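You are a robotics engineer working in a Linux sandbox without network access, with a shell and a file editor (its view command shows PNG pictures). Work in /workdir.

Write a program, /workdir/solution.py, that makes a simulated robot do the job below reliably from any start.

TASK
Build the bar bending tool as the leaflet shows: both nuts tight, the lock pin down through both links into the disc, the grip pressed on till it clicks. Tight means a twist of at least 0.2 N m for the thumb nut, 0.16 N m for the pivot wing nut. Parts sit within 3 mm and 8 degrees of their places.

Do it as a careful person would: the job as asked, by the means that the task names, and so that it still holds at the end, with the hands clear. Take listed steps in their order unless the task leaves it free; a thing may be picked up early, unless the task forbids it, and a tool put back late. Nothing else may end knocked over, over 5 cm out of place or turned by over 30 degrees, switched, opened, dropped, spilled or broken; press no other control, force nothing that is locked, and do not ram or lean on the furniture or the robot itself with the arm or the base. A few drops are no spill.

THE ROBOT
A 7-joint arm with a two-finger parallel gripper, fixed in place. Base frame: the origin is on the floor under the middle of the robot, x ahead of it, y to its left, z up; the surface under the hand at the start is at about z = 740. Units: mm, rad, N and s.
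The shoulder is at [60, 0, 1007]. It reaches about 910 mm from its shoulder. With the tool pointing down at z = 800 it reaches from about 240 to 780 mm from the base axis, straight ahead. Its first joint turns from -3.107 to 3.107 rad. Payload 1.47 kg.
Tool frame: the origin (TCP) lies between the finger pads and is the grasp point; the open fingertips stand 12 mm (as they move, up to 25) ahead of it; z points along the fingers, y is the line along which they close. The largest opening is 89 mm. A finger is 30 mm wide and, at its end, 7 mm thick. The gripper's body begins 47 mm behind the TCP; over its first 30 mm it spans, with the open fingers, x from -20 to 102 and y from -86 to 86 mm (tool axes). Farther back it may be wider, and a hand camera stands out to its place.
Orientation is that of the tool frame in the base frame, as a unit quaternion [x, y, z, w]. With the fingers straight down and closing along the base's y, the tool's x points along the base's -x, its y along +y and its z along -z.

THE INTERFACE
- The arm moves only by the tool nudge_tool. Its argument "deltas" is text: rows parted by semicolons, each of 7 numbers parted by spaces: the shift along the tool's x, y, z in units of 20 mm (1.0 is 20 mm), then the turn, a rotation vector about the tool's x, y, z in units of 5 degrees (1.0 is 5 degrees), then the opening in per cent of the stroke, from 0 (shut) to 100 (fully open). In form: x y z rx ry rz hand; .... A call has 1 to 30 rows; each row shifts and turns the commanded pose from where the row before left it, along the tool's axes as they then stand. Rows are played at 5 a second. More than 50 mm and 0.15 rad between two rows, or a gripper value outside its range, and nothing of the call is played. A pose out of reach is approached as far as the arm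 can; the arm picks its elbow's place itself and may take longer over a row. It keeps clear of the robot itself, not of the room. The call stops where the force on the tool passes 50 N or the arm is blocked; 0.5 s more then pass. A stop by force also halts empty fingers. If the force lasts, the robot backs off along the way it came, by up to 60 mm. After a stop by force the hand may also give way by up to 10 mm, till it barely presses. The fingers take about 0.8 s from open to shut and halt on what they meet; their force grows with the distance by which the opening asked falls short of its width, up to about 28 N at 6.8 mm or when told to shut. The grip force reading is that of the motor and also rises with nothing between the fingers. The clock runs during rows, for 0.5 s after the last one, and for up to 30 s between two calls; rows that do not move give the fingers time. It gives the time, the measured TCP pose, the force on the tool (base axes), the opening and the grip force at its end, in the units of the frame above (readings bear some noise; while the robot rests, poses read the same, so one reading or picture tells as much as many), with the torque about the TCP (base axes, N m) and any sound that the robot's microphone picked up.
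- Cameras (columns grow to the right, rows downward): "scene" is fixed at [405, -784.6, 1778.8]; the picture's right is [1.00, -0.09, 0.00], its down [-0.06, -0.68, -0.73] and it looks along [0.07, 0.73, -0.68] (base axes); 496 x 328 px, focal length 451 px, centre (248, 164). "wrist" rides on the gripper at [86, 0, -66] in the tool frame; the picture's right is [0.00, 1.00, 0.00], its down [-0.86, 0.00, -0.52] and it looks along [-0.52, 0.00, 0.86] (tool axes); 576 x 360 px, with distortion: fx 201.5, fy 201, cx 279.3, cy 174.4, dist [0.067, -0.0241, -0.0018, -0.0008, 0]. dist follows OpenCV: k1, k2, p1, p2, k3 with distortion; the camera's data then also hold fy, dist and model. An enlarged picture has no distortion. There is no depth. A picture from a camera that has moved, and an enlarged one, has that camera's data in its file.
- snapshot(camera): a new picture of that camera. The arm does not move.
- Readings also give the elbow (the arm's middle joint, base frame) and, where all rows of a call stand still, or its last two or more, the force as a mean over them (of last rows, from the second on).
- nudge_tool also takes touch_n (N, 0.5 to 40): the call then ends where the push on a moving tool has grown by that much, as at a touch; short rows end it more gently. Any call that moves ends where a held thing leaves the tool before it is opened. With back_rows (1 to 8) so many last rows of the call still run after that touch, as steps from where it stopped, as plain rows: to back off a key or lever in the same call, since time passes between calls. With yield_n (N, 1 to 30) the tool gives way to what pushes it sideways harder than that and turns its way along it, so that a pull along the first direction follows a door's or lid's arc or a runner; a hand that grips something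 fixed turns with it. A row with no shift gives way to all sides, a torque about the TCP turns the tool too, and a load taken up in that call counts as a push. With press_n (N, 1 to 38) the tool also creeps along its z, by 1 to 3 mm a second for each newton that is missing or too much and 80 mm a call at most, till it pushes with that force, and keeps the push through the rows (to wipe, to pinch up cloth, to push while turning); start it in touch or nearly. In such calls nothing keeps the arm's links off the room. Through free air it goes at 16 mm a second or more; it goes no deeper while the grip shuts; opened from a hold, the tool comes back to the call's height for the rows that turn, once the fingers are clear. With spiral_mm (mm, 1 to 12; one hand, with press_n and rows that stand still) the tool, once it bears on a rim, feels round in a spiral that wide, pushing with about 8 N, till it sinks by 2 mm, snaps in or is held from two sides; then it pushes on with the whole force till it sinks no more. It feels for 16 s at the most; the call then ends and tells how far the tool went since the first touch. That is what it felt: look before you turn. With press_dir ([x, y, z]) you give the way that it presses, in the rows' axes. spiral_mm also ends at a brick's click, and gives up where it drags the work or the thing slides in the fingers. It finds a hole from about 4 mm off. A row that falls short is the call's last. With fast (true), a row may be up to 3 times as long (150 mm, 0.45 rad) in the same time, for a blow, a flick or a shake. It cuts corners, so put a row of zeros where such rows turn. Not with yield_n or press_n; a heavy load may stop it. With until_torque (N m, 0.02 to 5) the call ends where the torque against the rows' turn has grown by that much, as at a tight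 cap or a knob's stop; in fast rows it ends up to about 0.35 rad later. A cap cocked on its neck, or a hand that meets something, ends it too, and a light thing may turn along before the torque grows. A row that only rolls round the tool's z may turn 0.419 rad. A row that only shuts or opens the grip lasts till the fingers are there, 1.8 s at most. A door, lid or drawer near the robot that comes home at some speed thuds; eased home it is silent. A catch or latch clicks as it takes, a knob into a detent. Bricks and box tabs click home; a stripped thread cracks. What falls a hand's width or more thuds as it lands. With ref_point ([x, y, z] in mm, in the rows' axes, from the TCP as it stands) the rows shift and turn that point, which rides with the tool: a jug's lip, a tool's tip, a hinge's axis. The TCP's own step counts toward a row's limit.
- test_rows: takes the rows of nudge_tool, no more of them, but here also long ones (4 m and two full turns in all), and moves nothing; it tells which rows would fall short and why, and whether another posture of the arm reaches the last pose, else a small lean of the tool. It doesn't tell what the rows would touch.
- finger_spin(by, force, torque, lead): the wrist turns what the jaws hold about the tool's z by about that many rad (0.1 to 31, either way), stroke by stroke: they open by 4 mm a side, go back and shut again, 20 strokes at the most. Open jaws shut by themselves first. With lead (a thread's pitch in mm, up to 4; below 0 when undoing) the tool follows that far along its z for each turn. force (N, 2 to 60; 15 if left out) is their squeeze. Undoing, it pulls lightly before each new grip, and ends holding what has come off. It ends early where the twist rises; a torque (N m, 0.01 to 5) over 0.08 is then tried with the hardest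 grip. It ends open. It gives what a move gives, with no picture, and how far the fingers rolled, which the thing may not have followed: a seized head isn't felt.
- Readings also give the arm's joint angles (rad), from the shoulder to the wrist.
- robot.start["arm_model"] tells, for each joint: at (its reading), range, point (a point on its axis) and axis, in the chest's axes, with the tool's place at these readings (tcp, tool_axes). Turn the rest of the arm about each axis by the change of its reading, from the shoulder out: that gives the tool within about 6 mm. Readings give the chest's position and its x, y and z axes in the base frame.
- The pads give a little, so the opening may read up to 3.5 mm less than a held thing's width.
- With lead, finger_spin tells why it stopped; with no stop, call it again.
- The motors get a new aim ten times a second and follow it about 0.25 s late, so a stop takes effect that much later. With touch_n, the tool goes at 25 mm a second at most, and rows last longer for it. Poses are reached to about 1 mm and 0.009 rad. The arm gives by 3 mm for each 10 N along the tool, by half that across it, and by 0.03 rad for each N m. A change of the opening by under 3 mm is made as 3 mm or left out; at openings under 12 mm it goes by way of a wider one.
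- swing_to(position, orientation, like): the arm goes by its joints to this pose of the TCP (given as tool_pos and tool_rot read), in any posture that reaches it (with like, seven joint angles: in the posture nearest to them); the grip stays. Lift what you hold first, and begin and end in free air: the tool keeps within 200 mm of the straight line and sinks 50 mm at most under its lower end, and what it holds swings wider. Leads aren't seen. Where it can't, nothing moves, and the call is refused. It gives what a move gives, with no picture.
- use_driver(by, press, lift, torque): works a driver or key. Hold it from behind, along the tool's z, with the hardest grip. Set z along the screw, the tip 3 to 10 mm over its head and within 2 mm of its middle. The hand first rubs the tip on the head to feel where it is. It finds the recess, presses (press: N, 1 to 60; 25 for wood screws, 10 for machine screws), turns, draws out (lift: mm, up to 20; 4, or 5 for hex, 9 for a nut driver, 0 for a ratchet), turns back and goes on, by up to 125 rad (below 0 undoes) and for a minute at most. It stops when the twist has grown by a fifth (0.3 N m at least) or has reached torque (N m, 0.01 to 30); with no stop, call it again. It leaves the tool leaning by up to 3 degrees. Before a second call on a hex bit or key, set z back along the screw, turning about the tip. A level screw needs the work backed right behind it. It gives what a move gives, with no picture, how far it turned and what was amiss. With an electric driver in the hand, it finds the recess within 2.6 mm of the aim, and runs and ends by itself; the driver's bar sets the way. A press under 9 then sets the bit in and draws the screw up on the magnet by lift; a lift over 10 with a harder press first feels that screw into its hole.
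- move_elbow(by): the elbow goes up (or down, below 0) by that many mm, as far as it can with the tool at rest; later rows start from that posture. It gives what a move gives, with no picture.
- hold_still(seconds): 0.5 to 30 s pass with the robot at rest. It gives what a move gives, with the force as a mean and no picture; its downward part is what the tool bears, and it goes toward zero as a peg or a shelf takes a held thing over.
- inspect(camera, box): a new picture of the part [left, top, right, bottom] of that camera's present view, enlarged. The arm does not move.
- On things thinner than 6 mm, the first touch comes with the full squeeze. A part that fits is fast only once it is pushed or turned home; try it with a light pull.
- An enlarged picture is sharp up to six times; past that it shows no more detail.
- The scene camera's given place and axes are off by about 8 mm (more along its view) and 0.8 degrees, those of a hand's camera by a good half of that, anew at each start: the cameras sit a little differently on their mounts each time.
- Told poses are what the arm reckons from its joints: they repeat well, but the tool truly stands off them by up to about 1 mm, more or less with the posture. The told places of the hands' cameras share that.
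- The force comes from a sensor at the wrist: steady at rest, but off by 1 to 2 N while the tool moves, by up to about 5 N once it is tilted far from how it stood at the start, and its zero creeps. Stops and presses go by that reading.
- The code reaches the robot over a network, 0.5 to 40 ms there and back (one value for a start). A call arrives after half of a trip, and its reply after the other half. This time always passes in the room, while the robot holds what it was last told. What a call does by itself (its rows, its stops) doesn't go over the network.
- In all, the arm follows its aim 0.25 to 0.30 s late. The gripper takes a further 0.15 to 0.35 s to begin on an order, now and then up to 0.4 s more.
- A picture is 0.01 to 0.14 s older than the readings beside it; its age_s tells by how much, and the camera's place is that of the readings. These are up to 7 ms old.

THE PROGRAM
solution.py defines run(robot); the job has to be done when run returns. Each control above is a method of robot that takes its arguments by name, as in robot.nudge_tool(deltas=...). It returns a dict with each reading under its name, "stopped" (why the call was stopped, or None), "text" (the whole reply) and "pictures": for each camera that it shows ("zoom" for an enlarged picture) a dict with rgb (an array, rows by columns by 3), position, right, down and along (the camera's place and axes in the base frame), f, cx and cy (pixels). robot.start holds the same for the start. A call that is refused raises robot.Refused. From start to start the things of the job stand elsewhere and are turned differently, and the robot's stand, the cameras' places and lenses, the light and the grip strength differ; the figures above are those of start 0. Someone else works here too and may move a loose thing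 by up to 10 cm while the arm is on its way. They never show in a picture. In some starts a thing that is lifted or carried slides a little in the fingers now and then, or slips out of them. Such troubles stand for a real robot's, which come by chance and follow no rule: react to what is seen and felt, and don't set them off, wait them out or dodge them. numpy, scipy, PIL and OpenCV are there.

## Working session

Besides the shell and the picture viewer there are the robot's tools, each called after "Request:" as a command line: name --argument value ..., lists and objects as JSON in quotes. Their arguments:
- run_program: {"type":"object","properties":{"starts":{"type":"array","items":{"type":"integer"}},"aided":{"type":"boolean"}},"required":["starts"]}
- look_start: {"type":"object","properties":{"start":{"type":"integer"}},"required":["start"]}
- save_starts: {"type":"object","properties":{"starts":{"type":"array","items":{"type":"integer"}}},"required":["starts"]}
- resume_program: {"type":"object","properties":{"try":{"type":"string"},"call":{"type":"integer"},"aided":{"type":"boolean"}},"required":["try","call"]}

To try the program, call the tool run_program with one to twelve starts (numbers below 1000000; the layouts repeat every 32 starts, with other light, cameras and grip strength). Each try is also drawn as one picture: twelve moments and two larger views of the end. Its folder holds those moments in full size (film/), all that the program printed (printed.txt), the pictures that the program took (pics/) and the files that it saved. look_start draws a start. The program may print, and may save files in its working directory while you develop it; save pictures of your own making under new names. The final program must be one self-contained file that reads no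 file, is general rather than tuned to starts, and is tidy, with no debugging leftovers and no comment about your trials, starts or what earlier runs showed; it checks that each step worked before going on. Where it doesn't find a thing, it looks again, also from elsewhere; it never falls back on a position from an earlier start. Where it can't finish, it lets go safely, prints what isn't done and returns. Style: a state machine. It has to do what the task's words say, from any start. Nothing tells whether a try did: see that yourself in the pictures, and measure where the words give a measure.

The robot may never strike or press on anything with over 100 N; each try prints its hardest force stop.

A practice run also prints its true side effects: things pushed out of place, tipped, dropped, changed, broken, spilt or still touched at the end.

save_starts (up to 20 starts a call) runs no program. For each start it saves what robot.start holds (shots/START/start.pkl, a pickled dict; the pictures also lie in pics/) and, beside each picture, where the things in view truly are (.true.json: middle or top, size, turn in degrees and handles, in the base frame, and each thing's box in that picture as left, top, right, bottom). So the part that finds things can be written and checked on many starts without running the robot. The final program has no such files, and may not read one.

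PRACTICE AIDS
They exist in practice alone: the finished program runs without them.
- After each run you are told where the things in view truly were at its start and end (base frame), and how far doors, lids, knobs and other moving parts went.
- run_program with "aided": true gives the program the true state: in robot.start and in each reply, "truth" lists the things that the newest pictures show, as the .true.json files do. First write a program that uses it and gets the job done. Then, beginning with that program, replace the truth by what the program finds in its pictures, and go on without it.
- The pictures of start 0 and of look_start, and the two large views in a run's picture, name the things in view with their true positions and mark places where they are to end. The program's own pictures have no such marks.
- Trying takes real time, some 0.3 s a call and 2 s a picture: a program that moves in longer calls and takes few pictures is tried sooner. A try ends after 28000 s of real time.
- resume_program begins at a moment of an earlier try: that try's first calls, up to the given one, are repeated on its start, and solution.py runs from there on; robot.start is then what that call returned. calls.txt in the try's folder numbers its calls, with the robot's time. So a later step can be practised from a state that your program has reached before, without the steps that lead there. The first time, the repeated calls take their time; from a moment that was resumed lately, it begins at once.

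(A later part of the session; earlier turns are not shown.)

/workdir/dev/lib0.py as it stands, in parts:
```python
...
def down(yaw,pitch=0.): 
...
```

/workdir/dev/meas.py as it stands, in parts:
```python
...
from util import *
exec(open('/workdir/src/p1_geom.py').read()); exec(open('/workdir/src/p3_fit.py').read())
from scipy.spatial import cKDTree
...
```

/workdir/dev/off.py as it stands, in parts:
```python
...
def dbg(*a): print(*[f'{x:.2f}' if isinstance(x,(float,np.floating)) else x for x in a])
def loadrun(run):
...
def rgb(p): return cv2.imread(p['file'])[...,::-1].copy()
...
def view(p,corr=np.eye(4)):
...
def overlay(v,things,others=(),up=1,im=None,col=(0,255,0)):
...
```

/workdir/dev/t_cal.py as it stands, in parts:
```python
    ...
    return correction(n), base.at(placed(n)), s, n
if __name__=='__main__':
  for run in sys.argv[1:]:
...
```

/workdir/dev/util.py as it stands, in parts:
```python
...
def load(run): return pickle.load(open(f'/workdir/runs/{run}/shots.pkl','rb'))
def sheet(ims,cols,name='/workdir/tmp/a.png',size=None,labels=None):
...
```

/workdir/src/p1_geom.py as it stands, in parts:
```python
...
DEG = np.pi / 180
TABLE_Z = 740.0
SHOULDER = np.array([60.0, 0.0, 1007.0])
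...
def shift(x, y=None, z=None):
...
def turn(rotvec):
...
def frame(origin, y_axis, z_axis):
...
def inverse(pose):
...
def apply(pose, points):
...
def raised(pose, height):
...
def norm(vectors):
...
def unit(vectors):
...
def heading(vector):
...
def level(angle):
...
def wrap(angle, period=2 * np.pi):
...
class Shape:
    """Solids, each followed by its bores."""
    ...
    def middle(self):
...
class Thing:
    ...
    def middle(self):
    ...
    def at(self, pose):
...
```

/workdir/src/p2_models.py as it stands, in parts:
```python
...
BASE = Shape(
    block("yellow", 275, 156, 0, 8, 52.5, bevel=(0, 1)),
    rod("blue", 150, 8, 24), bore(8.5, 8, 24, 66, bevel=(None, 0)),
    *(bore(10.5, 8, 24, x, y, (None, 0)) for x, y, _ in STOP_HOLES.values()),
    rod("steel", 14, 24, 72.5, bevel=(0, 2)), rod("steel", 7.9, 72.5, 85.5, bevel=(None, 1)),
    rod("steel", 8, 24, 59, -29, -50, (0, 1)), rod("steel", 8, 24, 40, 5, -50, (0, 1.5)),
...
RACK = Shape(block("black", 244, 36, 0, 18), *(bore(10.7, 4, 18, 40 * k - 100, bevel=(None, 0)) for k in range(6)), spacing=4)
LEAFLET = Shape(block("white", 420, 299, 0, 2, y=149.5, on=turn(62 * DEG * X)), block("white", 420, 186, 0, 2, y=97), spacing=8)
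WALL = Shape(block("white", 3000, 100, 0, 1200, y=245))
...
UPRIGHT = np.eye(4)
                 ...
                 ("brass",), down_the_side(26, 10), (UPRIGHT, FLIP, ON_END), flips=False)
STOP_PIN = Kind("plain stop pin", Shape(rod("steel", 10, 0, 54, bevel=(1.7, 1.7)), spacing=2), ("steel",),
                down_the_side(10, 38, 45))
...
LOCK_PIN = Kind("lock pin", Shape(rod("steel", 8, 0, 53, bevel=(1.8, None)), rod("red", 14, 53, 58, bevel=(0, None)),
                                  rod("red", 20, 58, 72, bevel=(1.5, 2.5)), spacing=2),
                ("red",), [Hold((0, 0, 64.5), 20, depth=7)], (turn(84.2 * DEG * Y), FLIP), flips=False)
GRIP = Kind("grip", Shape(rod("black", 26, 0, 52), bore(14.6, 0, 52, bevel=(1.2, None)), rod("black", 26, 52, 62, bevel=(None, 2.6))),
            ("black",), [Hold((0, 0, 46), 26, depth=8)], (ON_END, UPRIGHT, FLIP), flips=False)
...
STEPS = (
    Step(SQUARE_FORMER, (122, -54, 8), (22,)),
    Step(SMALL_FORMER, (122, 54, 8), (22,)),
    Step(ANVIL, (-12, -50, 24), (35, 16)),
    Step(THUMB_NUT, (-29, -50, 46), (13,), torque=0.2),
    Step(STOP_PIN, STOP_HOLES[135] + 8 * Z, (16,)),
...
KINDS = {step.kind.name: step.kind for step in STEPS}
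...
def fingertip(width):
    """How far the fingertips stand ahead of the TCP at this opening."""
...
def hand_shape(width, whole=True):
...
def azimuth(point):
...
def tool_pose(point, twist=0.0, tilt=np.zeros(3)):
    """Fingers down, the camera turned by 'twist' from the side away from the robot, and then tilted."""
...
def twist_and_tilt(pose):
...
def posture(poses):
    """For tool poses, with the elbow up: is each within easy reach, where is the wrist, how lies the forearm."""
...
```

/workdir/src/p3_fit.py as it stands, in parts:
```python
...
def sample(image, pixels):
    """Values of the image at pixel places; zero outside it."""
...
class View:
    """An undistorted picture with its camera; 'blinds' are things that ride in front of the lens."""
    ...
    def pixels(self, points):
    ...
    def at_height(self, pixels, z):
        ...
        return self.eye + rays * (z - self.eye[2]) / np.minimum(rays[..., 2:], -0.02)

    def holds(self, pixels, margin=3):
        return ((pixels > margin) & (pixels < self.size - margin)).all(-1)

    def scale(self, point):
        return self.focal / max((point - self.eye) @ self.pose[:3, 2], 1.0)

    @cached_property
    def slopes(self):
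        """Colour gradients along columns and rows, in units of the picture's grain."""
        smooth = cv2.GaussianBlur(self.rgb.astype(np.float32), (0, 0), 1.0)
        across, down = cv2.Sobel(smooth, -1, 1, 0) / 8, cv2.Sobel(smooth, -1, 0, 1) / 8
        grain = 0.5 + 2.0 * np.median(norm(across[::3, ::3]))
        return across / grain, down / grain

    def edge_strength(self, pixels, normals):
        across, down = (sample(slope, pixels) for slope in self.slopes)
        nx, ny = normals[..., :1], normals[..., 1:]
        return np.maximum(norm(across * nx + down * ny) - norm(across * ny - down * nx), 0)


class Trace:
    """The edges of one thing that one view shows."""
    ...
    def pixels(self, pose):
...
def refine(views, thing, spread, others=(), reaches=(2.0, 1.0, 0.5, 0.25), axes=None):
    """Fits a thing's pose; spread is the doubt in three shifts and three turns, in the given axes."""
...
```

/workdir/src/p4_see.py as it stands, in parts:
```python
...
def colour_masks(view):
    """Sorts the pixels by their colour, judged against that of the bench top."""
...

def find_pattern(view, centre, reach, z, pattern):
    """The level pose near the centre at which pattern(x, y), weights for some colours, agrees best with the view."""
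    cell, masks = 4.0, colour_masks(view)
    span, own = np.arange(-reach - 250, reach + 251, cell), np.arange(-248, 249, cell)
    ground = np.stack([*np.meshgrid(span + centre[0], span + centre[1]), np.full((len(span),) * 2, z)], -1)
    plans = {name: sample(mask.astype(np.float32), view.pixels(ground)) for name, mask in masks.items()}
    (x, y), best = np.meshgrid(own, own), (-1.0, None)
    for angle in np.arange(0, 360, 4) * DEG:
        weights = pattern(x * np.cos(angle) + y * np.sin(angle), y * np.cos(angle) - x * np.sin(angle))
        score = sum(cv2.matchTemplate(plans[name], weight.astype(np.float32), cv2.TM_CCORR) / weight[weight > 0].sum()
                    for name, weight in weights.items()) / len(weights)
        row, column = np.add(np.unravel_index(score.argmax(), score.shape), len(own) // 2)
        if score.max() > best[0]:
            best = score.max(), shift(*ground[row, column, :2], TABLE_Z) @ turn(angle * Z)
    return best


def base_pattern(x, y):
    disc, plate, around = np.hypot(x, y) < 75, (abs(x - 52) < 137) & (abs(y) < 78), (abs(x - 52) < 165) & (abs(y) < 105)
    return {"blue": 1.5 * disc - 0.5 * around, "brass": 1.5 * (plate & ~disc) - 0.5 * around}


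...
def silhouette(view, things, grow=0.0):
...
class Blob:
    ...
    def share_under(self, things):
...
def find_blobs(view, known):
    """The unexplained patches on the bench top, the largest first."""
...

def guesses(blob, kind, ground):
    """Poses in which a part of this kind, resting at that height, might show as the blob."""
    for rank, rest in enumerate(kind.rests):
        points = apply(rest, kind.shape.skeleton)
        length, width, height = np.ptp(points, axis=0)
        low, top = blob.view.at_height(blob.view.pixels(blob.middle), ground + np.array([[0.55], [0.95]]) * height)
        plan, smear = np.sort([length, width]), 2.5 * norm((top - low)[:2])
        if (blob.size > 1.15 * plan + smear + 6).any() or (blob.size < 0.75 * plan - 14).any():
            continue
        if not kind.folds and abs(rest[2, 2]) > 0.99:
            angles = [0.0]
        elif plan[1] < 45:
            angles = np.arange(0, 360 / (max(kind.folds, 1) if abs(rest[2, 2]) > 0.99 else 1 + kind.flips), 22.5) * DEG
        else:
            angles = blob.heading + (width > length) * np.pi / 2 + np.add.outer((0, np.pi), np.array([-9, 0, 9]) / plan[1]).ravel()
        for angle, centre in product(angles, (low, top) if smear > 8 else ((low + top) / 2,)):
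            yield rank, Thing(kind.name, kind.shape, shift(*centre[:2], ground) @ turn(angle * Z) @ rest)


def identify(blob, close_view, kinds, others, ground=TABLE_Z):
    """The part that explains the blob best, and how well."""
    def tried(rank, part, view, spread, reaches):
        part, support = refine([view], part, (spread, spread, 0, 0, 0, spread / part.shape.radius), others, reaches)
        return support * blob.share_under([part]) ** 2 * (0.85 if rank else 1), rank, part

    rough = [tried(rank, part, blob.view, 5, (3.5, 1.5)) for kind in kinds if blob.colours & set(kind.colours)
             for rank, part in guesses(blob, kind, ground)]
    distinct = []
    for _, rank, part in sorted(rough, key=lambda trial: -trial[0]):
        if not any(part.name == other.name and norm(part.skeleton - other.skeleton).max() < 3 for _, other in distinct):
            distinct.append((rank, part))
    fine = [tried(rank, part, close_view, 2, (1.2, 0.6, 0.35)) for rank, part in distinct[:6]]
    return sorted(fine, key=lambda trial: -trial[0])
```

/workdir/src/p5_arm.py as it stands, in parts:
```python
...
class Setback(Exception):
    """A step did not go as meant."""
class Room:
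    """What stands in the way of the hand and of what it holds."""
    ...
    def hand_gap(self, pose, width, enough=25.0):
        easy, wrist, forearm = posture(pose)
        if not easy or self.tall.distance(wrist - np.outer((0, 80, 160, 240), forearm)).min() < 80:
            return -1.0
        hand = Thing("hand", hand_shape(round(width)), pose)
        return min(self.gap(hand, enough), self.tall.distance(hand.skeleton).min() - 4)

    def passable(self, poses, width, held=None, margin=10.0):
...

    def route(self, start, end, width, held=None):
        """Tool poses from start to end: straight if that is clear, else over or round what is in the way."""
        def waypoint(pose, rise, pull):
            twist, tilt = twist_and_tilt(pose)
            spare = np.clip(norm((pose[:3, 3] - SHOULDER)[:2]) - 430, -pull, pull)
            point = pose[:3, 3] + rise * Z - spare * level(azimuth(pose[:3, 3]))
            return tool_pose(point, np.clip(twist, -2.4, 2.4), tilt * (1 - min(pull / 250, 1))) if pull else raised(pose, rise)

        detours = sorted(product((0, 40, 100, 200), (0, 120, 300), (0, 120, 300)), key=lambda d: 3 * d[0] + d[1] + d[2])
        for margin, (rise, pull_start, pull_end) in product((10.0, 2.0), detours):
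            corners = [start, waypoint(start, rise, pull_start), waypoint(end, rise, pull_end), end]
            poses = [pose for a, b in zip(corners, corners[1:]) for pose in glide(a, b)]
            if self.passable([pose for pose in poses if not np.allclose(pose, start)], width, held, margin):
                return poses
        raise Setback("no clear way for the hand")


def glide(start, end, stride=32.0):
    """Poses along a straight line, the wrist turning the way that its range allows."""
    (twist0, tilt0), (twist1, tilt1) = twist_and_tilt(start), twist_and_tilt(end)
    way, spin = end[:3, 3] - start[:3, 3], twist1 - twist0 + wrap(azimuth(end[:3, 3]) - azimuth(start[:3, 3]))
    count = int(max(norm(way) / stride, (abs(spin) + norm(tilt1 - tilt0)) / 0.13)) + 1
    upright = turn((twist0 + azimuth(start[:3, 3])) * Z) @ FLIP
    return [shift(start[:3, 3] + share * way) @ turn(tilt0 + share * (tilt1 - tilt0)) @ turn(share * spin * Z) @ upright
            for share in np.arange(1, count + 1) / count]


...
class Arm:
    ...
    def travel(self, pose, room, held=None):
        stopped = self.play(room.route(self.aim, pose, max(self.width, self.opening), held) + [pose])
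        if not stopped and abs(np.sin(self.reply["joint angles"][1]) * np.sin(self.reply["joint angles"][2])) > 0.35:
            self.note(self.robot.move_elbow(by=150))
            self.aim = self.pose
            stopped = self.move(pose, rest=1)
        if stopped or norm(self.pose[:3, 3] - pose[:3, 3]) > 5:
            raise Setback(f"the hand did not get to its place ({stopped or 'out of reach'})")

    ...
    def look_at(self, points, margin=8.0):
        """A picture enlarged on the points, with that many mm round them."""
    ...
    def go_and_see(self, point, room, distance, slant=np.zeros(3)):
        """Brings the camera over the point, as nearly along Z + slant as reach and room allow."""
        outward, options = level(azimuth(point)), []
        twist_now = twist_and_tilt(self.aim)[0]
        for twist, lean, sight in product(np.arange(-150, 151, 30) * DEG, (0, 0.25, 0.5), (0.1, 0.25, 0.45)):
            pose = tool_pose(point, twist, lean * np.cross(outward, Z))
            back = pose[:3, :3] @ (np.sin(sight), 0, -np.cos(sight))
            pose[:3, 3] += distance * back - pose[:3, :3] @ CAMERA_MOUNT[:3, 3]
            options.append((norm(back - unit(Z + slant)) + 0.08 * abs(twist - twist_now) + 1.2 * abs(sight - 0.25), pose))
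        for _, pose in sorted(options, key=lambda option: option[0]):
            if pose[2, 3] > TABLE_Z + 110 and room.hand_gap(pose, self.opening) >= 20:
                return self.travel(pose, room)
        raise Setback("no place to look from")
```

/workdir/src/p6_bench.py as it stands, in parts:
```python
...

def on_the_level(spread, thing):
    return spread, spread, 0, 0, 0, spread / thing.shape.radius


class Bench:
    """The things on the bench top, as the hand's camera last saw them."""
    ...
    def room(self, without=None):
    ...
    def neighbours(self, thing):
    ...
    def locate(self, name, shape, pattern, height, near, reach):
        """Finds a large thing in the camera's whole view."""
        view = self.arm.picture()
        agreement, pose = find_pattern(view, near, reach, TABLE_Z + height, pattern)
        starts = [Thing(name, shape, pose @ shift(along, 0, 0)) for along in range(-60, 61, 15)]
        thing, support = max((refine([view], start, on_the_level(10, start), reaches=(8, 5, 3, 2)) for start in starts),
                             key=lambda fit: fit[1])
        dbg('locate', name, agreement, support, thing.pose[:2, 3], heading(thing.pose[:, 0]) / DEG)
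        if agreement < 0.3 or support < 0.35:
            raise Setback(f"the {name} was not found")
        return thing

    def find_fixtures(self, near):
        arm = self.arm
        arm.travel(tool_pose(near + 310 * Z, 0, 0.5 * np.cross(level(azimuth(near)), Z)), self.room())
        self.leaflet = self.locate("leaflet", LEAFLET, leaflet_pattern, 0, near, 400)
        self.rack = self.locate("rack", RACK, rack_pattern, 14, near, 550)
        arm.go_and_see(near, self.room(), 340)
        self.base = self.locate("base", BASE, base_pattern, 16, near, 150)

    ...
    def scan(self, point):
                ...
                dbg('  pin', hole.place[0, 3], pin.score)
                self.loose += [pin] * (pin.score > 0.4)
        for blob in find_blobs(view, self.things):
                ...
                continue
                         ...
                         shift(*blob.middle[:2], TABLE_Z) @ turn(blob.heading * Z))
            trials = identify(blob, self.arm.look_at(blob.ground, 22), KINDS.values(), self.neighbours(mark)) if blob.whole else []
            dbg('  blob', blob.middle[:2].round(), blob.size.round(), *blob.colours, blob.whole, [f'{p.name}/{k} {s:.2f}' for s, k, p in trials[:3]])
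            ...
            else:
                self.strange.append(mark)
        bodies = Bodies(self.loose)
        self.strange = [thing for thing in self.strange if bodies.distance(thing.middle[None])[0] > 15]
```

View /workdir/tmp/a.png

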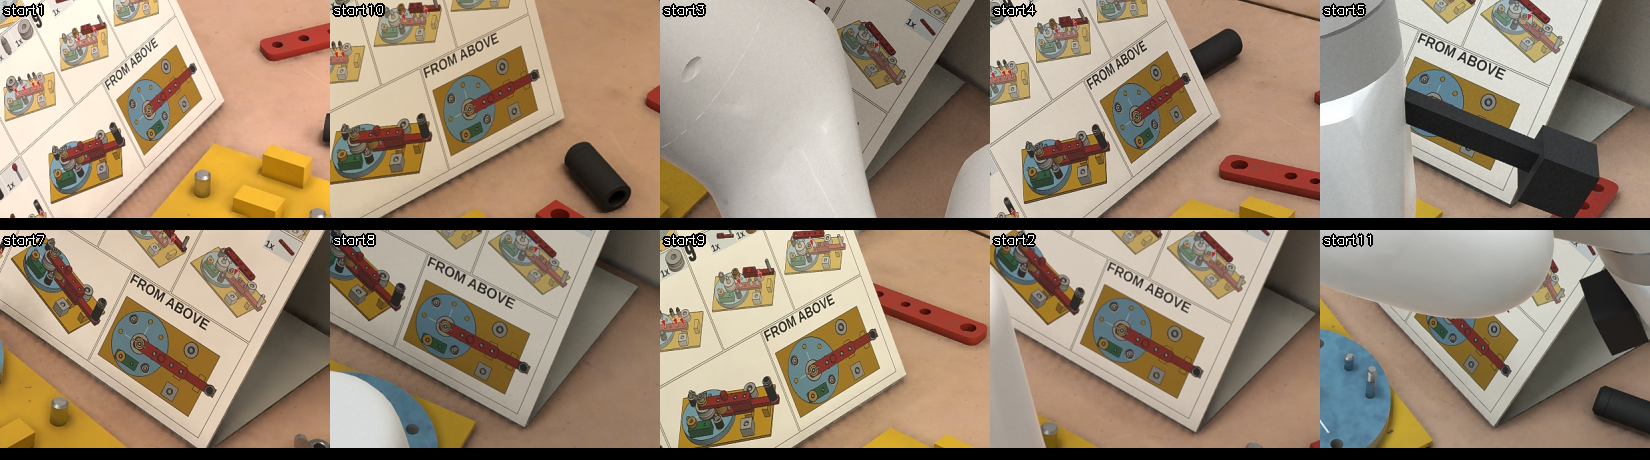

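```bash
cd /workdir && cat >> dev/off.py <<'EOF'
def loadworld(run):
    things,corr=pickle.load(open(f'/workdir/runs/{run}/world.pkl','rb'))
    shapes={**{k:v.shape for k,v in KINDS.items()},'base':BASE,'rack':RACK,'leaflet':LEAFLET,'wall':WALL}
    return [Thing(n,shapes[n],p,s) for n,p,s in things],corr
EOF
python3 - <<'EOF'
exec(open('/workdir/dev/off.py').read())
ims=[];lab=[]
for run in sorted(glob.glob('runs/011_*')):
    if 'start6' in run: continue
    st,log,pics=loadrun(run[5:]); things,corr=loadworld(run[5:]); base=things[0]
    views=[view(p,corr) for p in pics[4:9]]
    out=[]
    for pr in BASE.solids[4:]:
        t=Thing('x',Shape(pr),base.pose); f,s=refine(views,t,(3,3,0,0,0,0),reaches=(2,1,.5,.3))
        out.append('%s %.2f'%((inverse(base.pose)@f.pose)[:2,3].round(1),s))
    print(run[9:],*out)
    if run[9:] in('start9','start10','start4'):
        ims.append(overlay(views[0],[base])); 
        v=View({**pics[-1],'rgb':rgb(pics[-1])}); L=things[2].pose@turn(62*DEG*X)
        g=np.stack([*np.meshgrid(np.linspace(60,230,576),np.linspace(105,0,358)),np.zeros((358,576))],-1)
        ims.append(sample(v.rgb,v.pixels(apply(L,g))))
sheet(ims[::2]+ims[1::2],3,size=(480,298))
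EOF
```

```text
start1 [ 0. -0.] 0.68 [ 0. -0.] 0.69 [0. 0.] 0.00 [-0.   0.1] 0.73 [0.1 0. ] 0.71 [0. 0.] 0.00
start10 [0.  0.1] 0.73 [0.  0.1] 0.76 [-0. -0.] 0.81 [-0.   0.1] 0.82 [ 0.1 -0. ] 0.80 [0. 0.] 0.00
start3 [0. 0.] 0.71 [-0.  0.] 0.75 [-0.  0.] 0.79 [-0.   0.1] 0.87 [ 0.  -0.1] 0.75 [0.  0.3] 0.96
start4 [0. 0.] 0.76 [0. 0.] 0.79 [-0.   0.1] 0.81 [0.1 0.1] 0.86 [ 0.  -0.1] 0.80 [0.1 0.1] 0.97
start5 [0.1 0.1] 0.79 [0.  0.1] 0.81 [-0. -0.] 0.95 [-0.1  0.2] 0.83 [ 0.1 -0. ] 0.86 [0. 0.] 0.00
start7 [0.1 0.1] 0.68 [0.  0.1] 0.71 [-0.2  0. ] 0.76 [-0.1  0.1] 0.81 [-0.1 -0.1] 0.77 [-0.   0.5] 0.95
start8 [0.  0.1] 0.62 [0. 0.] 0.73 [-0.1 -0.1] 0.84 [0. 0.] 0.00 [ 0.1 -0.2] 0.80 [0. 0.] 0.00
start9 [0.1 0. ] 0.71 [0. 0.] 0.73 [-0.1  0.1] 0.89 [0.  0.1] 0.79 [ 0.  -0.1] 0.77 [0. 0.] 0.00
```

View /workdir/tmp/a.png

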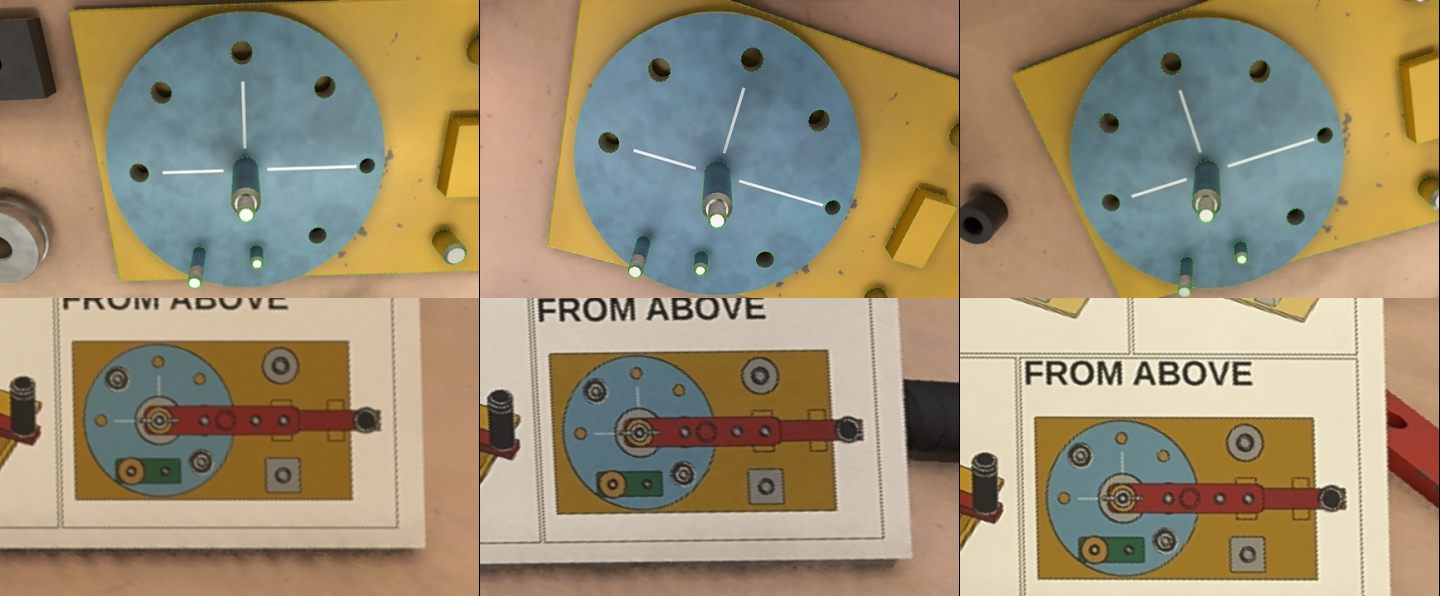

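```bash
cd /workdir && python3 - <<'EOF'
s=open('src/p4_see.py').read()
a=s.index("def guesses(")
s=s[:a]+'''def guesses(blob, kind, ground):
    """Poses in which a part of this kind, resting at that height, might show as the blob."""
    for rank, rest in enumerate(kind.rests):
        length, width, height = np.ptp(apply(rest, kind.shape.skeleton), axis=0)
        plan, standing = np.sort([length, width]), abs(rest[2, 2]) > 0.99
        shares = np.array([[0.55], [0.95]]) if plan[1] < 100 else np.array([[0.2], [0.55]])
        low, high = blob.view.at_height(blob.view.pixels(blob.middle), ground + shares * height)
        smear = 2.5 * norm((high - low)[:2])
        if (blob.size > 1.15 * plan + smear + 6).any() or (blob.size < 0.75 * plan - 14).any():
            continue
        if standing and not kind.folds:
            angles = [0.0]
        elif plan[1] < 45:
            angles = np.arange(0, 360 / (kind.folds if standing else 1 + kind.flips), 22.5) * DEG
        else:
            angles = blob.heading + (width > length) * np.pi / 2 + np.add.outer((0, np.pi), np.arange(-18, 19, 9) / plan[1])
        for angle, centre in product(np.ravel(angles), (low, high) if smear > 8 else ((low + high) / 2,)):
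            yield rank, Thing(kind.name, kind.shape, shift(*centre[:2], ground) @ turn(angle * Z) @ rest)


def edges_explained(view, part, others):
    """The share of the picture's sharp edges on the part that are edges of the part."""
    trace, lines = Trace(view, part, others), np.zeros(view.rgb.shape[:2], np.uint8)
    half = 1.4 * trace.scale * trace.normals[:, None, ::-1] * ((1, -1), (-1, 1))
    cv2.polylines(lines, (trace.pixels(part.pose)[:, None] + half).astype(np.int32), False, 1, round(3 + 0.6 * trace.scale))
    weights = view.ridges * silhouette(view, [part], 2 * trace.scale)
    return (weights * lines).sum() / (weights.sum() + 1)


def identify(blob, close_view, kinds, others, ground=TABLE_Z):
    """The part that explains the blob best, and how well."""
    def tried(rank, part, view, spread, reaches):
        part, support = refine([view], part, on_the_level(spread, part), others, reaches)
        return support * blob.share_under([part]) ** 2 * (0.85 if rank else 1), rank, part

    rough = [tried(rank, part, blob.view, 6, (4, 2, 1)) for kind in kinds if blob.colours & set(kind.colours)
             for rank, part in guesses(blob, kind, ground)]
    distinct = []
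    for _, rank, part in sorted(rough, key=lambda trial: -trial[0]):
        if not any(part.name == other.name and norm(part.skeleton - other.skeleton).max() < 3 for _, other in distinct):
            distinct.append((rank, part))
    fine = [tried(rank, part, close_view, 2, (1.2, 0.6, 0.35)) for rank, part in distinct[:6]]
    return sorted(fine, key=lambda trial: -trial[0])


'''
open('src/p4_see.py','w').write(s)
s=open('src/p6_bench.py').read()
f='''def on_the_level(spread, thing):
    return spread, spread, 0, 0, 0, spread / thing.shape.radius


'''
s=s.replace(f,'')
open('src/p6_bench.py','w').write(s)
s=open('src/p3_fit.py').read()
s+=f
s=s.replace('''    def edge_strength(self''','''    @cached_property
    def ridges(self):
        """How surely each pixel lies on a sharp edge, not on a soft shadow."""
        strength = np.hypot(*map(norm, self.slopes))
        sharp = cv2.morphologyEx(strength, cv2.MORPH_TOPHAT, np.ones((5, 5)))
        return sharp ** 2 / (sharp ** 2 + 9)

    def edge_strength(self''')
open('src/p3_fit.py','w').write(s)
EOF
cat > dev/t_set.py <<'EOF'
exec(open('/workdir/dev/off.py').read())
def cases(run):
    st,log,pics=loadrun(run); things,corr=loadworld(run)
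    truth=[(t['name'],np.array(t['centre'])) for t in st['truth'] if t['name'] in KINDS]
    for t in things[4:]:
        if all(norm(t.middle[:2]-c[:2])>20 for _,c in truth) and t.score>0.45 and t.name!='plain stop pin': truth.append((t.name,t.middle))
    for i in range(12,len(pics)-1):
        if log[pics[i]['call']-2][0]!='inspect':
            tile=view(pics[i],corr); blobs=[b for b in find_blobs(tile,things[:4]) if b.whole]; continue
        v=view(pics[i],corr); c=v.at_height(v.size/2,755)
        if not blobs: continue
        b=min(blobs,key=lambda b:norm(b.middle-c)); n,p=min(truth,key=lambda t:norm(t[1]-b.middle))
        yield i,b,v,(n if norm(p-b.middle)<22 else None),things[:3]
def job(run):
    out=[]
    for i,b,v,n,oth in cases(run):
        r=identify(b,v,KINDS.values(),oth)
        out.append((run,i,n,[(p.name,k,s,edges_explained(v,p,oth),p.pose) for s,k,p in r]))
    return out
if __name__=='__main__':
    from multiprocessing import Pool
    cv2.setNumThreads(1)
    res=sum(Pool(2).map(job,[r[5:] for r in sorted(glob.glob('runs/011_*')) if 'start6' not in r]),[])
    pickle.dump(res,open('tmp/idres.pkl','wb'))
EOF
cat > dev/t_rep.py <<'EOF'
import pickle,numpy as np
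res=pickle.load(open('/workdir/tmp/idres.pkl','rb'))
for pw in (0,0.5,1):
    rows=[];fal=[]
    for run,i,n,r in res:
        f=lambda s,e:(s*e**pw)**(1/(1+pw))
        if n is None: fal.append(round(max([f(s,e) for _,_,s,e,_ in r],default=0),2)); continue
        good=max([f(s,e) for m,k,s,e,_ in r if m==n and k==0],default=0); bad=max([(f(s,e),m,k) for m,k,s,e,_ in r if m!=n or k],default=(0,'',0))
        rows.append((round(good-bad[0],2),round(good,2),run[9:],i,n,bad[1],bad[2]))
    rows.sort(); print(pw,len(rows),'false',sorted(map(float,fal))[-5:],'lowest good',sorted(float(r[1]) for r in rows)[:8])
    for r in rows[:6]: print('   ',*r)
EOF
time OMP_NUM_THREADS=1 python3 dev/t_set.py; python3 dev/t_rep.py
```

```text
0 146 false [0.15, 0.15, 0.27, 0.33, 0.34] lowest good [0.38, 0.38, 0.53, 0.53, 0.54, 0.54, 0.55, 0.56]
    -0.31 0.38 5 18 shouldered pin plain stop pin 0
    -0.0 0.63 8 22 thrust washer thumb nut 0
    0.02 0.64 1 20 thrust washer thumb nut 0
    0.04 0.74 10 24 thrust washer thumb nut 0
    0.07 0.58 5 36 wing nut wing nut 1
    0.13 0.72 10 15 shouldered pin plain stop pin 0
0.5 146 false [0.18, 0.23, 0.29, 0.4, 0.42] lowest good [0.39, 0.48, 0.5, 0.56, 0.59, 0.61, 0.61, 0.62]
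    -0.17 0.48 5 18 shouldered pin plain stop pin 0
    0.06 0.65 5 36 wing nut wing nut 1
    0.08 0.69 1 20 thrust washer thumb nut 0
    0.09 0.7 8 22 thrust washer thumb nut 0
    0.15 0.61 3 40 wing nut wing nut 1
    0.16 0.66 1 35 wing nut wing nut 1
1 146 false [0.21, 0.28, 0.3, 0.47, 0.49] lowest good [0.4, 0.49, 0.55, 0.56, 0.59, 0.59, 0.63, 0.64]
    -0.08 0.55 5 18 shouldered pin plain stop pin 0
    0.06 0.69 5 36 wing nut wing nut 1
    0.12 0.72 1 20 thrust washer thumb nut 0
    0.13 0.65 3 40 wing nut wing nut 1
    0.13 0.7 1 35 wing nut wing nut 1
    0.14 0.74 8 22 thrust washer thumb nut 0
real	0m51.632s
user	1m40.179s
sys	0m0.170s
```

```bash
cd /workdir && python3 - <<'EOF'
exec(open('/workdir/dev/off.py').read())
res=pickle.load(open('/workdir/tmp/idres.pkl','rb'))
ims=[];lab=[]
for run,i,n,r in res:
    f=lambda x:(x[2]*x[3])**.5
    if not r: continue
    best=max(r,key=f)
    if (run[9:],i) in(('5',18),('5',36)) or (n is None and f(best)>.4) or (n and f(best)<.55):
        st,log,pics=loadrun(run); things,corr=loadworld(run); v=view(pics[i],corr)
        ims.append(overlay(v,[Thing('x',KINDS[best[0]].shape,best[4])])); lab.append(f'{run[9:]}/{i} {n} -> {best[0]} {f(best):.2f}')
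sheet(ims,3,size=(500,311),labels=lab)
EOF
```

```text
(no output)
```

View /workdir/tmp/a.png

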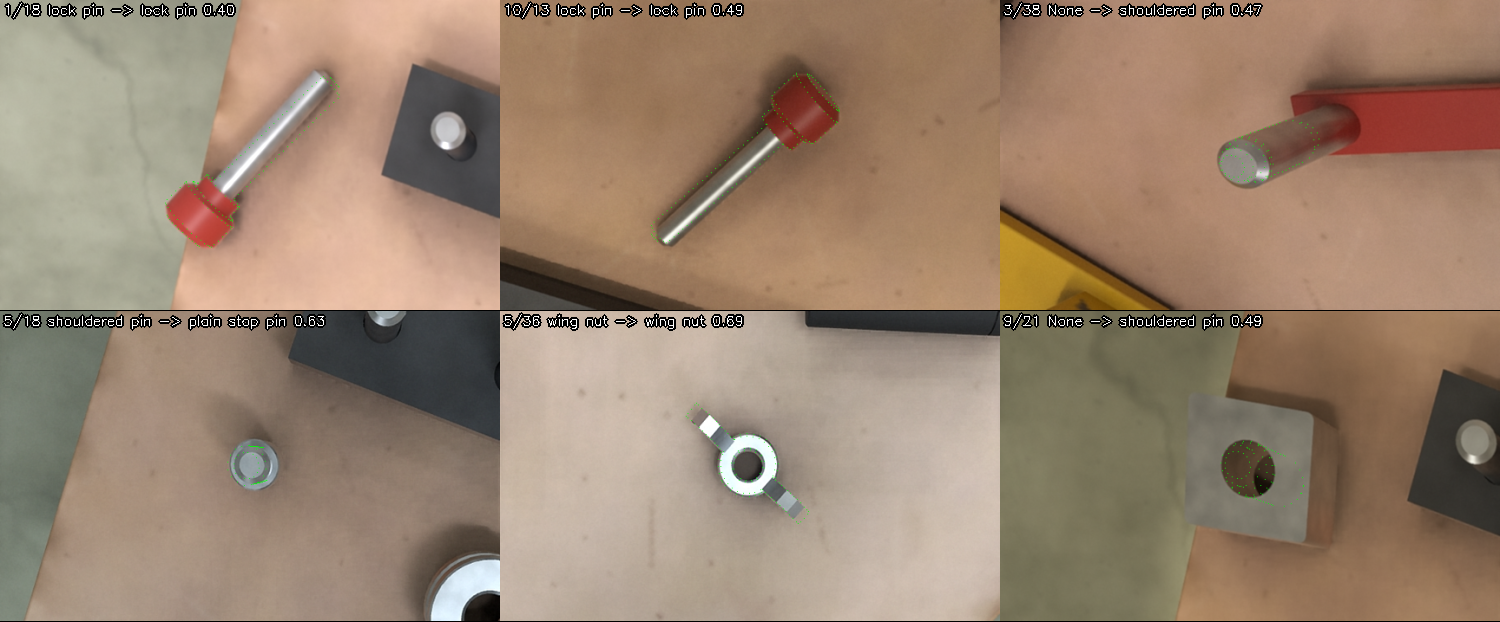

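```bash
cd /workdir && python3 - <<'EOF'
s=open('src/p4_see.py').read()
a=s.index("def identify(")
s=s[:a]+'''def identify(blob, close_view, kinds, others, ground=TABLE_Z):
    """The part that explains the blob best, with its score; None if no kind comes into question."""
    def tried(chance, part, view, spread, reaches):
        part, support = refine([view], part, on_the_level(spread, part), others, reaches)
        if view is close_view:
            support = np.sqrt(support * edges_explained(view, part, others))
        part.score = chance * support * blob.share_under([part]) ** 2
        return chance, part

    rough = [tried(chance, part, blob.view, 6, (4, 2, 1)) for kind in kinds if blob.colours & set(kind.colours)
             for chance, part in guesses(blob, kind, ground)]
    distinct = []
    for chance, part in sorted(rough, key=lambda trial: -trial[1].score):
        if not any(part.name == other.name and norm(part.skeleton - other.skeleton).max() < 3 for _, other in distinct):
            distinct.append((chance, part))
    fine = [tried(chance, part, close_view, 2, (1.2, 0.6, 0.35))[1] for chance, part in distinct[:6]]
    dbg('  blob', blob.middle[:2].round(), blob.size.round(), *blob.colours, [f'{p.name}/{p.pose[2, 2]:.0f} {p.score:.2f}' for p in sorted(fine, key=lambda p: -p.score)[:3]])
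    return max(fine, key=lambda part: part.score, default=None)


'''
s=s.replace("silhouette(view, [part], 2 * trace.scale)","silhouette(view, [part], 3 * trace.scale)")
s=s.replace('''might show as the blob."""''','''might show as the blob; each with its chance."""''')
s=s.replace('''            yield rank, Thing(''','''            yield chance, Thing(''').replace('''        if standing and not kind.folds:
''','''        chance = 0.85 if rank or kind is STOP_PIN else 1.0
        if standing and not kind.folds:
''')
old=s[s.index("def find_pattern"):s.index("def base_pattern")]
new='''def find_pattern(view, centre, reach, z, pattern):
    """Level poses near the centre at which pattern(x, y), weights for some colours, agrees with the view; the best first."""
    cell, masks = 4.0, colour_masks(view)
    span, own = np.arange(-reach - 250, reach + 251, cell), np.arange(-248, 249, cell)
    ground = np.stack([*np.meshgrid(span + centre[0], span + centre[1]), np.full((len(span),) * 2, z)], -1)
    plans = {name: sample(mask.astype(np.float32), view.pixels(ground)) for name, mask in masks.items()}
    (x, y), finds = np.meshgrid(own, own), []
    for angle in np.arange(0, 360, 4) * DEG:
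        weights = pattern(x * np.cos(angle) + y * np.sin(angle), y * np.cos(angle) - x * np.sin(angle))
        score = sum(cv2.matchTemplate(plans[name], weight.astype(np.float32), cv2.TM_CCORR) / weight[weight > 0].sum()
                    for name, weight in weights.items()) / len(weights)
        row, column = np.add(np.unravel_index(score.argmax(), score.shape), len(own) // 2)
        finds.append((score.max(), shift(*ground[row, column, :2], TABLE_Z) @ turn(angle * Z)))
    scores = np.array([score for score, _ in finds])
    peaks = scores >= np.max([np.roll(scores, steps) for steps in range(-4, 5)], 0)
    return [finds[k][1] for k in np.argsort(-scores) if peaks[k] and scores[k] > max(0.2, 0.6 * scores.max())][:4]


'''
s=s.replace(old,new)
open('src/p4_see.py','w').write(s)

s=open('src/p6_bench.py').read()
old=s[s.index("        agreement, pose = find_pattern"):s.index("    def find_fixtures")]
new='''        starts = [Thing(name, shape, pose @ shift(along, 0, 0)) for along, pose in
                  product(range(-60, 61, 15), find_pattern(view, near, reach, TABLE_Z + height, pattern))]
        thing, support = max((refine([view], start, on_the_level(10, start), reaches=(8, 5, 3, 2)) for start in starts),
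                             key=lambda fit: fit[1], default=(None, 0))
        dbg('locate', name, len(starts) // 9, support)
        if support < 0.5:
            raise Setback(f"the {name} was not found")
        return thing

'''
s=s.replace(old,new)
old=s[s.index("            trials = identify("):s.index("            else:\n                self.strange.append(mark)")]
new='''            part = blob.whole and identify(blob, self.arm.look_at(blob.ground, 22), KINDS.values(), self.neighbours(mark))
            if part and part.score > 0.36:
                self.loose.append(part)
'''
s=s.replace(old,new)
open('src/p6_bench.py','w').write(s)

s=open('src/p5_arm.py').read()
old=s[s.index("    def route("):s.index("def glide")]
new='''    def route(self, start, end, width, held=None):
        """Tool poses from start to end: up, across as low and straight as is clear, and down."""
        def waypoint(pose, rise, pull):
            twist, tilt = twist_and_tilt(pose)
            spare = np.clip(norm((pose[:3, 3] - SHOULDER)[:2]) - 430, -pull, pull)
            rise = max(min(start[2, 3], end[2, 3]) + rise - pose[2, 3], 0)
            point = pose[:3, 3] + rise * Z - spare * level(azimuth(pose[:3, 3]))
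            return [raised(pose, rise)] + [tool_pose(point, np.clip(twist, -2.4, 2.4), tilt * (1 - pull / 300))] * (pull > 0)

        detours = sorted(product((0, 20, 40, 70, 110, 180, 280), (0, 120, 300), (0, 120, 300)), key=lambda d: 3 * d[0] + d[1] + d[2])
        for margin, (rise, pull_start, pull_end) in product((10.0, 1.5), detours):
            corners = waypoint(start, rise, pull_start) + waypoint(end, rise, pull_end)[::-1]
            across = np.array([pose for a, b in zip(corners, corners[1:]) for pose in glide(a, b, 10 + margin)])
            if posture(across)[0][3:].all() and self.passable([*across[::-4], corners[0], *across], width, held, margin):
                corners = [start, *corners, end]
                return [pose for a, b in zip(corners, corners[1:]) if not np.allclose(a, b) for pose in (*glide(a, b), b)]
        raise Setback("there is no clear way for the hand")


'''
s=s.replace(old,new)
s=s.replace('''        easy, wrist, forearm = posture(pose)
        if not easy or self.tall''','''        _, wrist, forearm = posture(pose)
        if self.tall''')
s=s.replace("held) + [pose])","held))")
s=s.replace("if pose[2, 3] > TABLE_Z + 110 and room.hand_gap","if pose[2, 3] > TABLE_Z + 110 and posture(pose)[0] and room.hand_gap")
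open('src/p5_arm.py','w').write(s)
EOF
cat > src/p7_plan.py <<'EOF'
# ---------------------------------------------------------------- choosing a grasp

HOVER = 45.0
SPARE_TO_TAKE, SPARE_TO_LET_GO = 10.0, 6.0


@dataclass
class Plan:
    """The part as it lies and as it is to be put down, and the tool's pose in the part's frame."""
    part: Thing
    goal: np.ndarray
    grasp: np.ndarray
    width: float
    cost: float


def alike_poses(kind, pose):
    spins = [UPRIGHT] if kind.folds else [turn(angle * DEG * Z) for angle in range(0, 360, 15)]
    return np.array([pose @ twin @ spin for twin in kind.twins for spin in spins])


@lru_cache(maxsize=None)
def grasps(kind, centred):
    """Tool poses in the part's frame, each with its width and cost; 'centred' keeps those along the part's axis."""
    found = []
    for hold in kind.holds:
        sides = [Y] if hold.across is None else [hold.across, -hold.across]
        for across, pitch, aside, less in product(sides, range(0, 360, 15), (0, -6, 6, -11, 11), (0, -4)):
            if not centred or pitch == aside == less == hold.cost == 0:
                fingers = apply(turn(pitch * DEG * across), X if across[2] else -Z)
                grasp = frame(hold.point, across, fingers) @ shift(aside, 0, hold.depth - less - fingertip(hold.width))
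                found.append((grasp, hold.width, hold.cost + (aside / 8) ** 2 - less / 10))
    return found


def strain(tools):
    """How awkward tool poses are; infinite where the arm cannot take them or hover over them."""
    tilt = np.arccos(np.clip(-tools[:, 2, 2], -1, 1))
    outward = (tools[:, :3, 0] * unit((tools[:, :3, 3] - SHOULDER) * (1, 1, 0))).sum(1)
    usable = (tilt < 62 * DEG) & (abs(tools[:, 2, 1]) < 0.1)
    if usable.any():
        usable &= posture(tools)[0] & posture(raised(tools, HOVER + 15))[0]
    return np.where(usable, 4 * tilt + 0.25 * (1 - outward) ** 2, np.inf)


def roomiest(tools, strains, room, width, limit):
    """The cost and index of the best tool pose, counting its clearance as well."""
    best, tips = (limit, None), hand_shape(round(width)).skeleton
    for k in np.argsort(strains):
        if strains[k] >= best[0]:
            break
        if apply(tools[k], tips)[:, 2].min() > TABLE_Z + 0.5:
            gap = room.hand_gap(raised(tools[k], 4), width, 10)
            cost = strains[k] + 10 / max(gap, 0.1) - 1
            if gap > 1.5 and cost < best[0] and room.hand_gap(tools[k], width, 1) > 0.3:
                best = cost, k
    return best


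def plan_transfer(part, goals, room, centred=False, limit=12.0):
    """The easiest way to take the part and put it down in one of the goal poses, or None."""
    kind, options, plan = KINDS[part.name], [], None
    starts, ends = alike_poses(kind, part.pose), np.concatenate([alike_poses(kind, goal) for goal in goals])
    for grasp, width, cost in grasps(kind, centred):
        taking = strain(starts @ grasp)
        if taking.min() < np.inf:
            putting = strain(ends @ grasp)
            options.append((cost + taking.min() + putting.min(), cost, grasp, width, taking, putting))
    for least, cost, grasp, width, taking, putting in sorted(options, key=lambda option: option[0]):
        if least >= limit:
            break
        if Room([part.at(UPRIGHT)]).gap(Thing("hand", hand_shape(round(width + SPARE_TO_TAKE)), grasp), 4) < 3:
            continue
        first, start = roomiest(starts @ grasp, taking, room, width + SPARE_TO_TAKE, limit - cost - putting.min())
        if start is not None:
            second, end = roomiest(ends @ grasp, putting, room, width + SPARE_TO_LET_GO, limit - cost - first)
            if end is not None:
                limit = cost + first + second
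                plan = Plan(part.at(starts[start]), ends[end], grasp, width, limit)
    return plan


EOF
cat > dev/t_plan.py <<'EOF'
exec(open('/workdir/dev/off.py').read())
def mkbench(run):
    things,corr=loadworld(run); b=Bench(None); b.base,b.rack,b.leaflet=things[:3]
    b.loose=[t for t in things[4:] if t.name!='plain stop pin' or t.score>.52]; return b
def desc(plan):
    if plan is None: return 'NONE'
    t0,t1=[twist_and_tilt(p@plan.grasp) for p in (plan.part.pose,plan.goal)]
    return 'c%.1f tilt %.0f/%.0f twist %.0f/%.0f g%s'%(plan.cost,norm(t0[1])/DEG,norm(t1[1])/DEG,t0[0]/DEG,t1[0]/DEG,plan.grasp[:3,3].round())
if __name__=='__main__':
  for run in sys.argv[1:]:
    b=mkbench(run); T=time.time()
    for step in STEPS:
        c=[p for p in b.loose if p.name==step.kind.name]
        goal=b.base.pose@shift(step.seat)
        if c:
            part=min(c,key=lambda p:norm((p.middle-SHOULDER)[:2])); t=time.time()
            plan=plan_transfer(part,[goal],b.room(part),step.torque>0)
            ax=part.pose[:3,0 if abs(part.pose[2,2])>.9 else 2]
            if plan is None or plan.cost>(8 if step.kind in(GRIP,LOCK_PIN) else 3.2): print(run[9:],step.kind.name,'r%.0f ang%.0f'%(norm((part.middle-SHOULDER)[:2]),wrap(heading(ax)-azimuth(part.middle))/DEG),desc(plan),'%.1fs'%(time.time()-t))
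            b.loose.remove(part)
        b.built.append(Thing(step.kind.name,step.kind.shape,shift(step.seat)))
    print('--',run,round(time.time()-T))
EOF
OMP_NUM_THREADS=1 python3 dev/t_plan.py 011_start1 010_start2 011_start3 011_start4 011_start5 011_start7 011_start8 011_start9 011_start10
```

```text
1 shouldered pin r745 ang-54 c3.4 tilt 15/15 twist 125/-60 g[-5.  0. 38.] 0.7s
1 lever link r779 ang98 NONE 0.5s
1 lock pin r594 ang122 NONE 0.3s
-- 011_start1 10
2 lever link r747 ang69 NONE 0.6s
2 lock pin r585 ang68 NONE 0.2s
-- 010_start2 9
3 shouldered pin r779 ang-33 c4.2 tilt 15/15 twist 162/-67 g[-11.   0.  42.] 0.5s
3 lock pin r572 ang48 NONE 0.2s
-- 011_start3 9
4 lever link r485 ang-157 c6.1 tilt 0/0 twist 25/85 g[ 99.   0. -18.] 0.8s
4 lock pin r795 ang85 NONE 0.1s
4 grip r695 ang105 NONE 0.1s
-- 011_start4 9
5 lever link r796 ang35 NONE 0.6s
5 thrust washer r807 ang-65 NONE 0.2s
5 lock pin r449 ang105 NONE 0.3s
5 grip r726 ang-88 NONE 0.1s
-- 011_start5 8
7 thumb nut r825 ang-80 NONE 0.0s
7 wing nut r707 ang-31 NONE 0.0s
7 lock pin r388 ang103 NONE 0.3s
-- 011_start7 9
8 lever handle r800 ang137 NONE 0.2s
8 wing nut r736 ang61 NONE 0.0s
8 lock pin r453 ang-79 NONE 0.3s
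-- 011_start8 8
9 square former r580 ang71 c7.1 tilt 60/30 twist -111/34 g[-9.  0. 35.] 0.7s
9 lever link r809 ang43 NONE 0.6s
9 lock pin r298 ang-42 NONE 0.2s
-- 011_start9 8
10 small former r780 ang-71 c4.4 tilt 15/15 twist -161/-74 g[11.  0. -7.] 0.6s
10 lock pin r638 ang-46 NONE 0.1s
10 grip r609 ang17 NONE 0.1s
-- 011_start10 9
```

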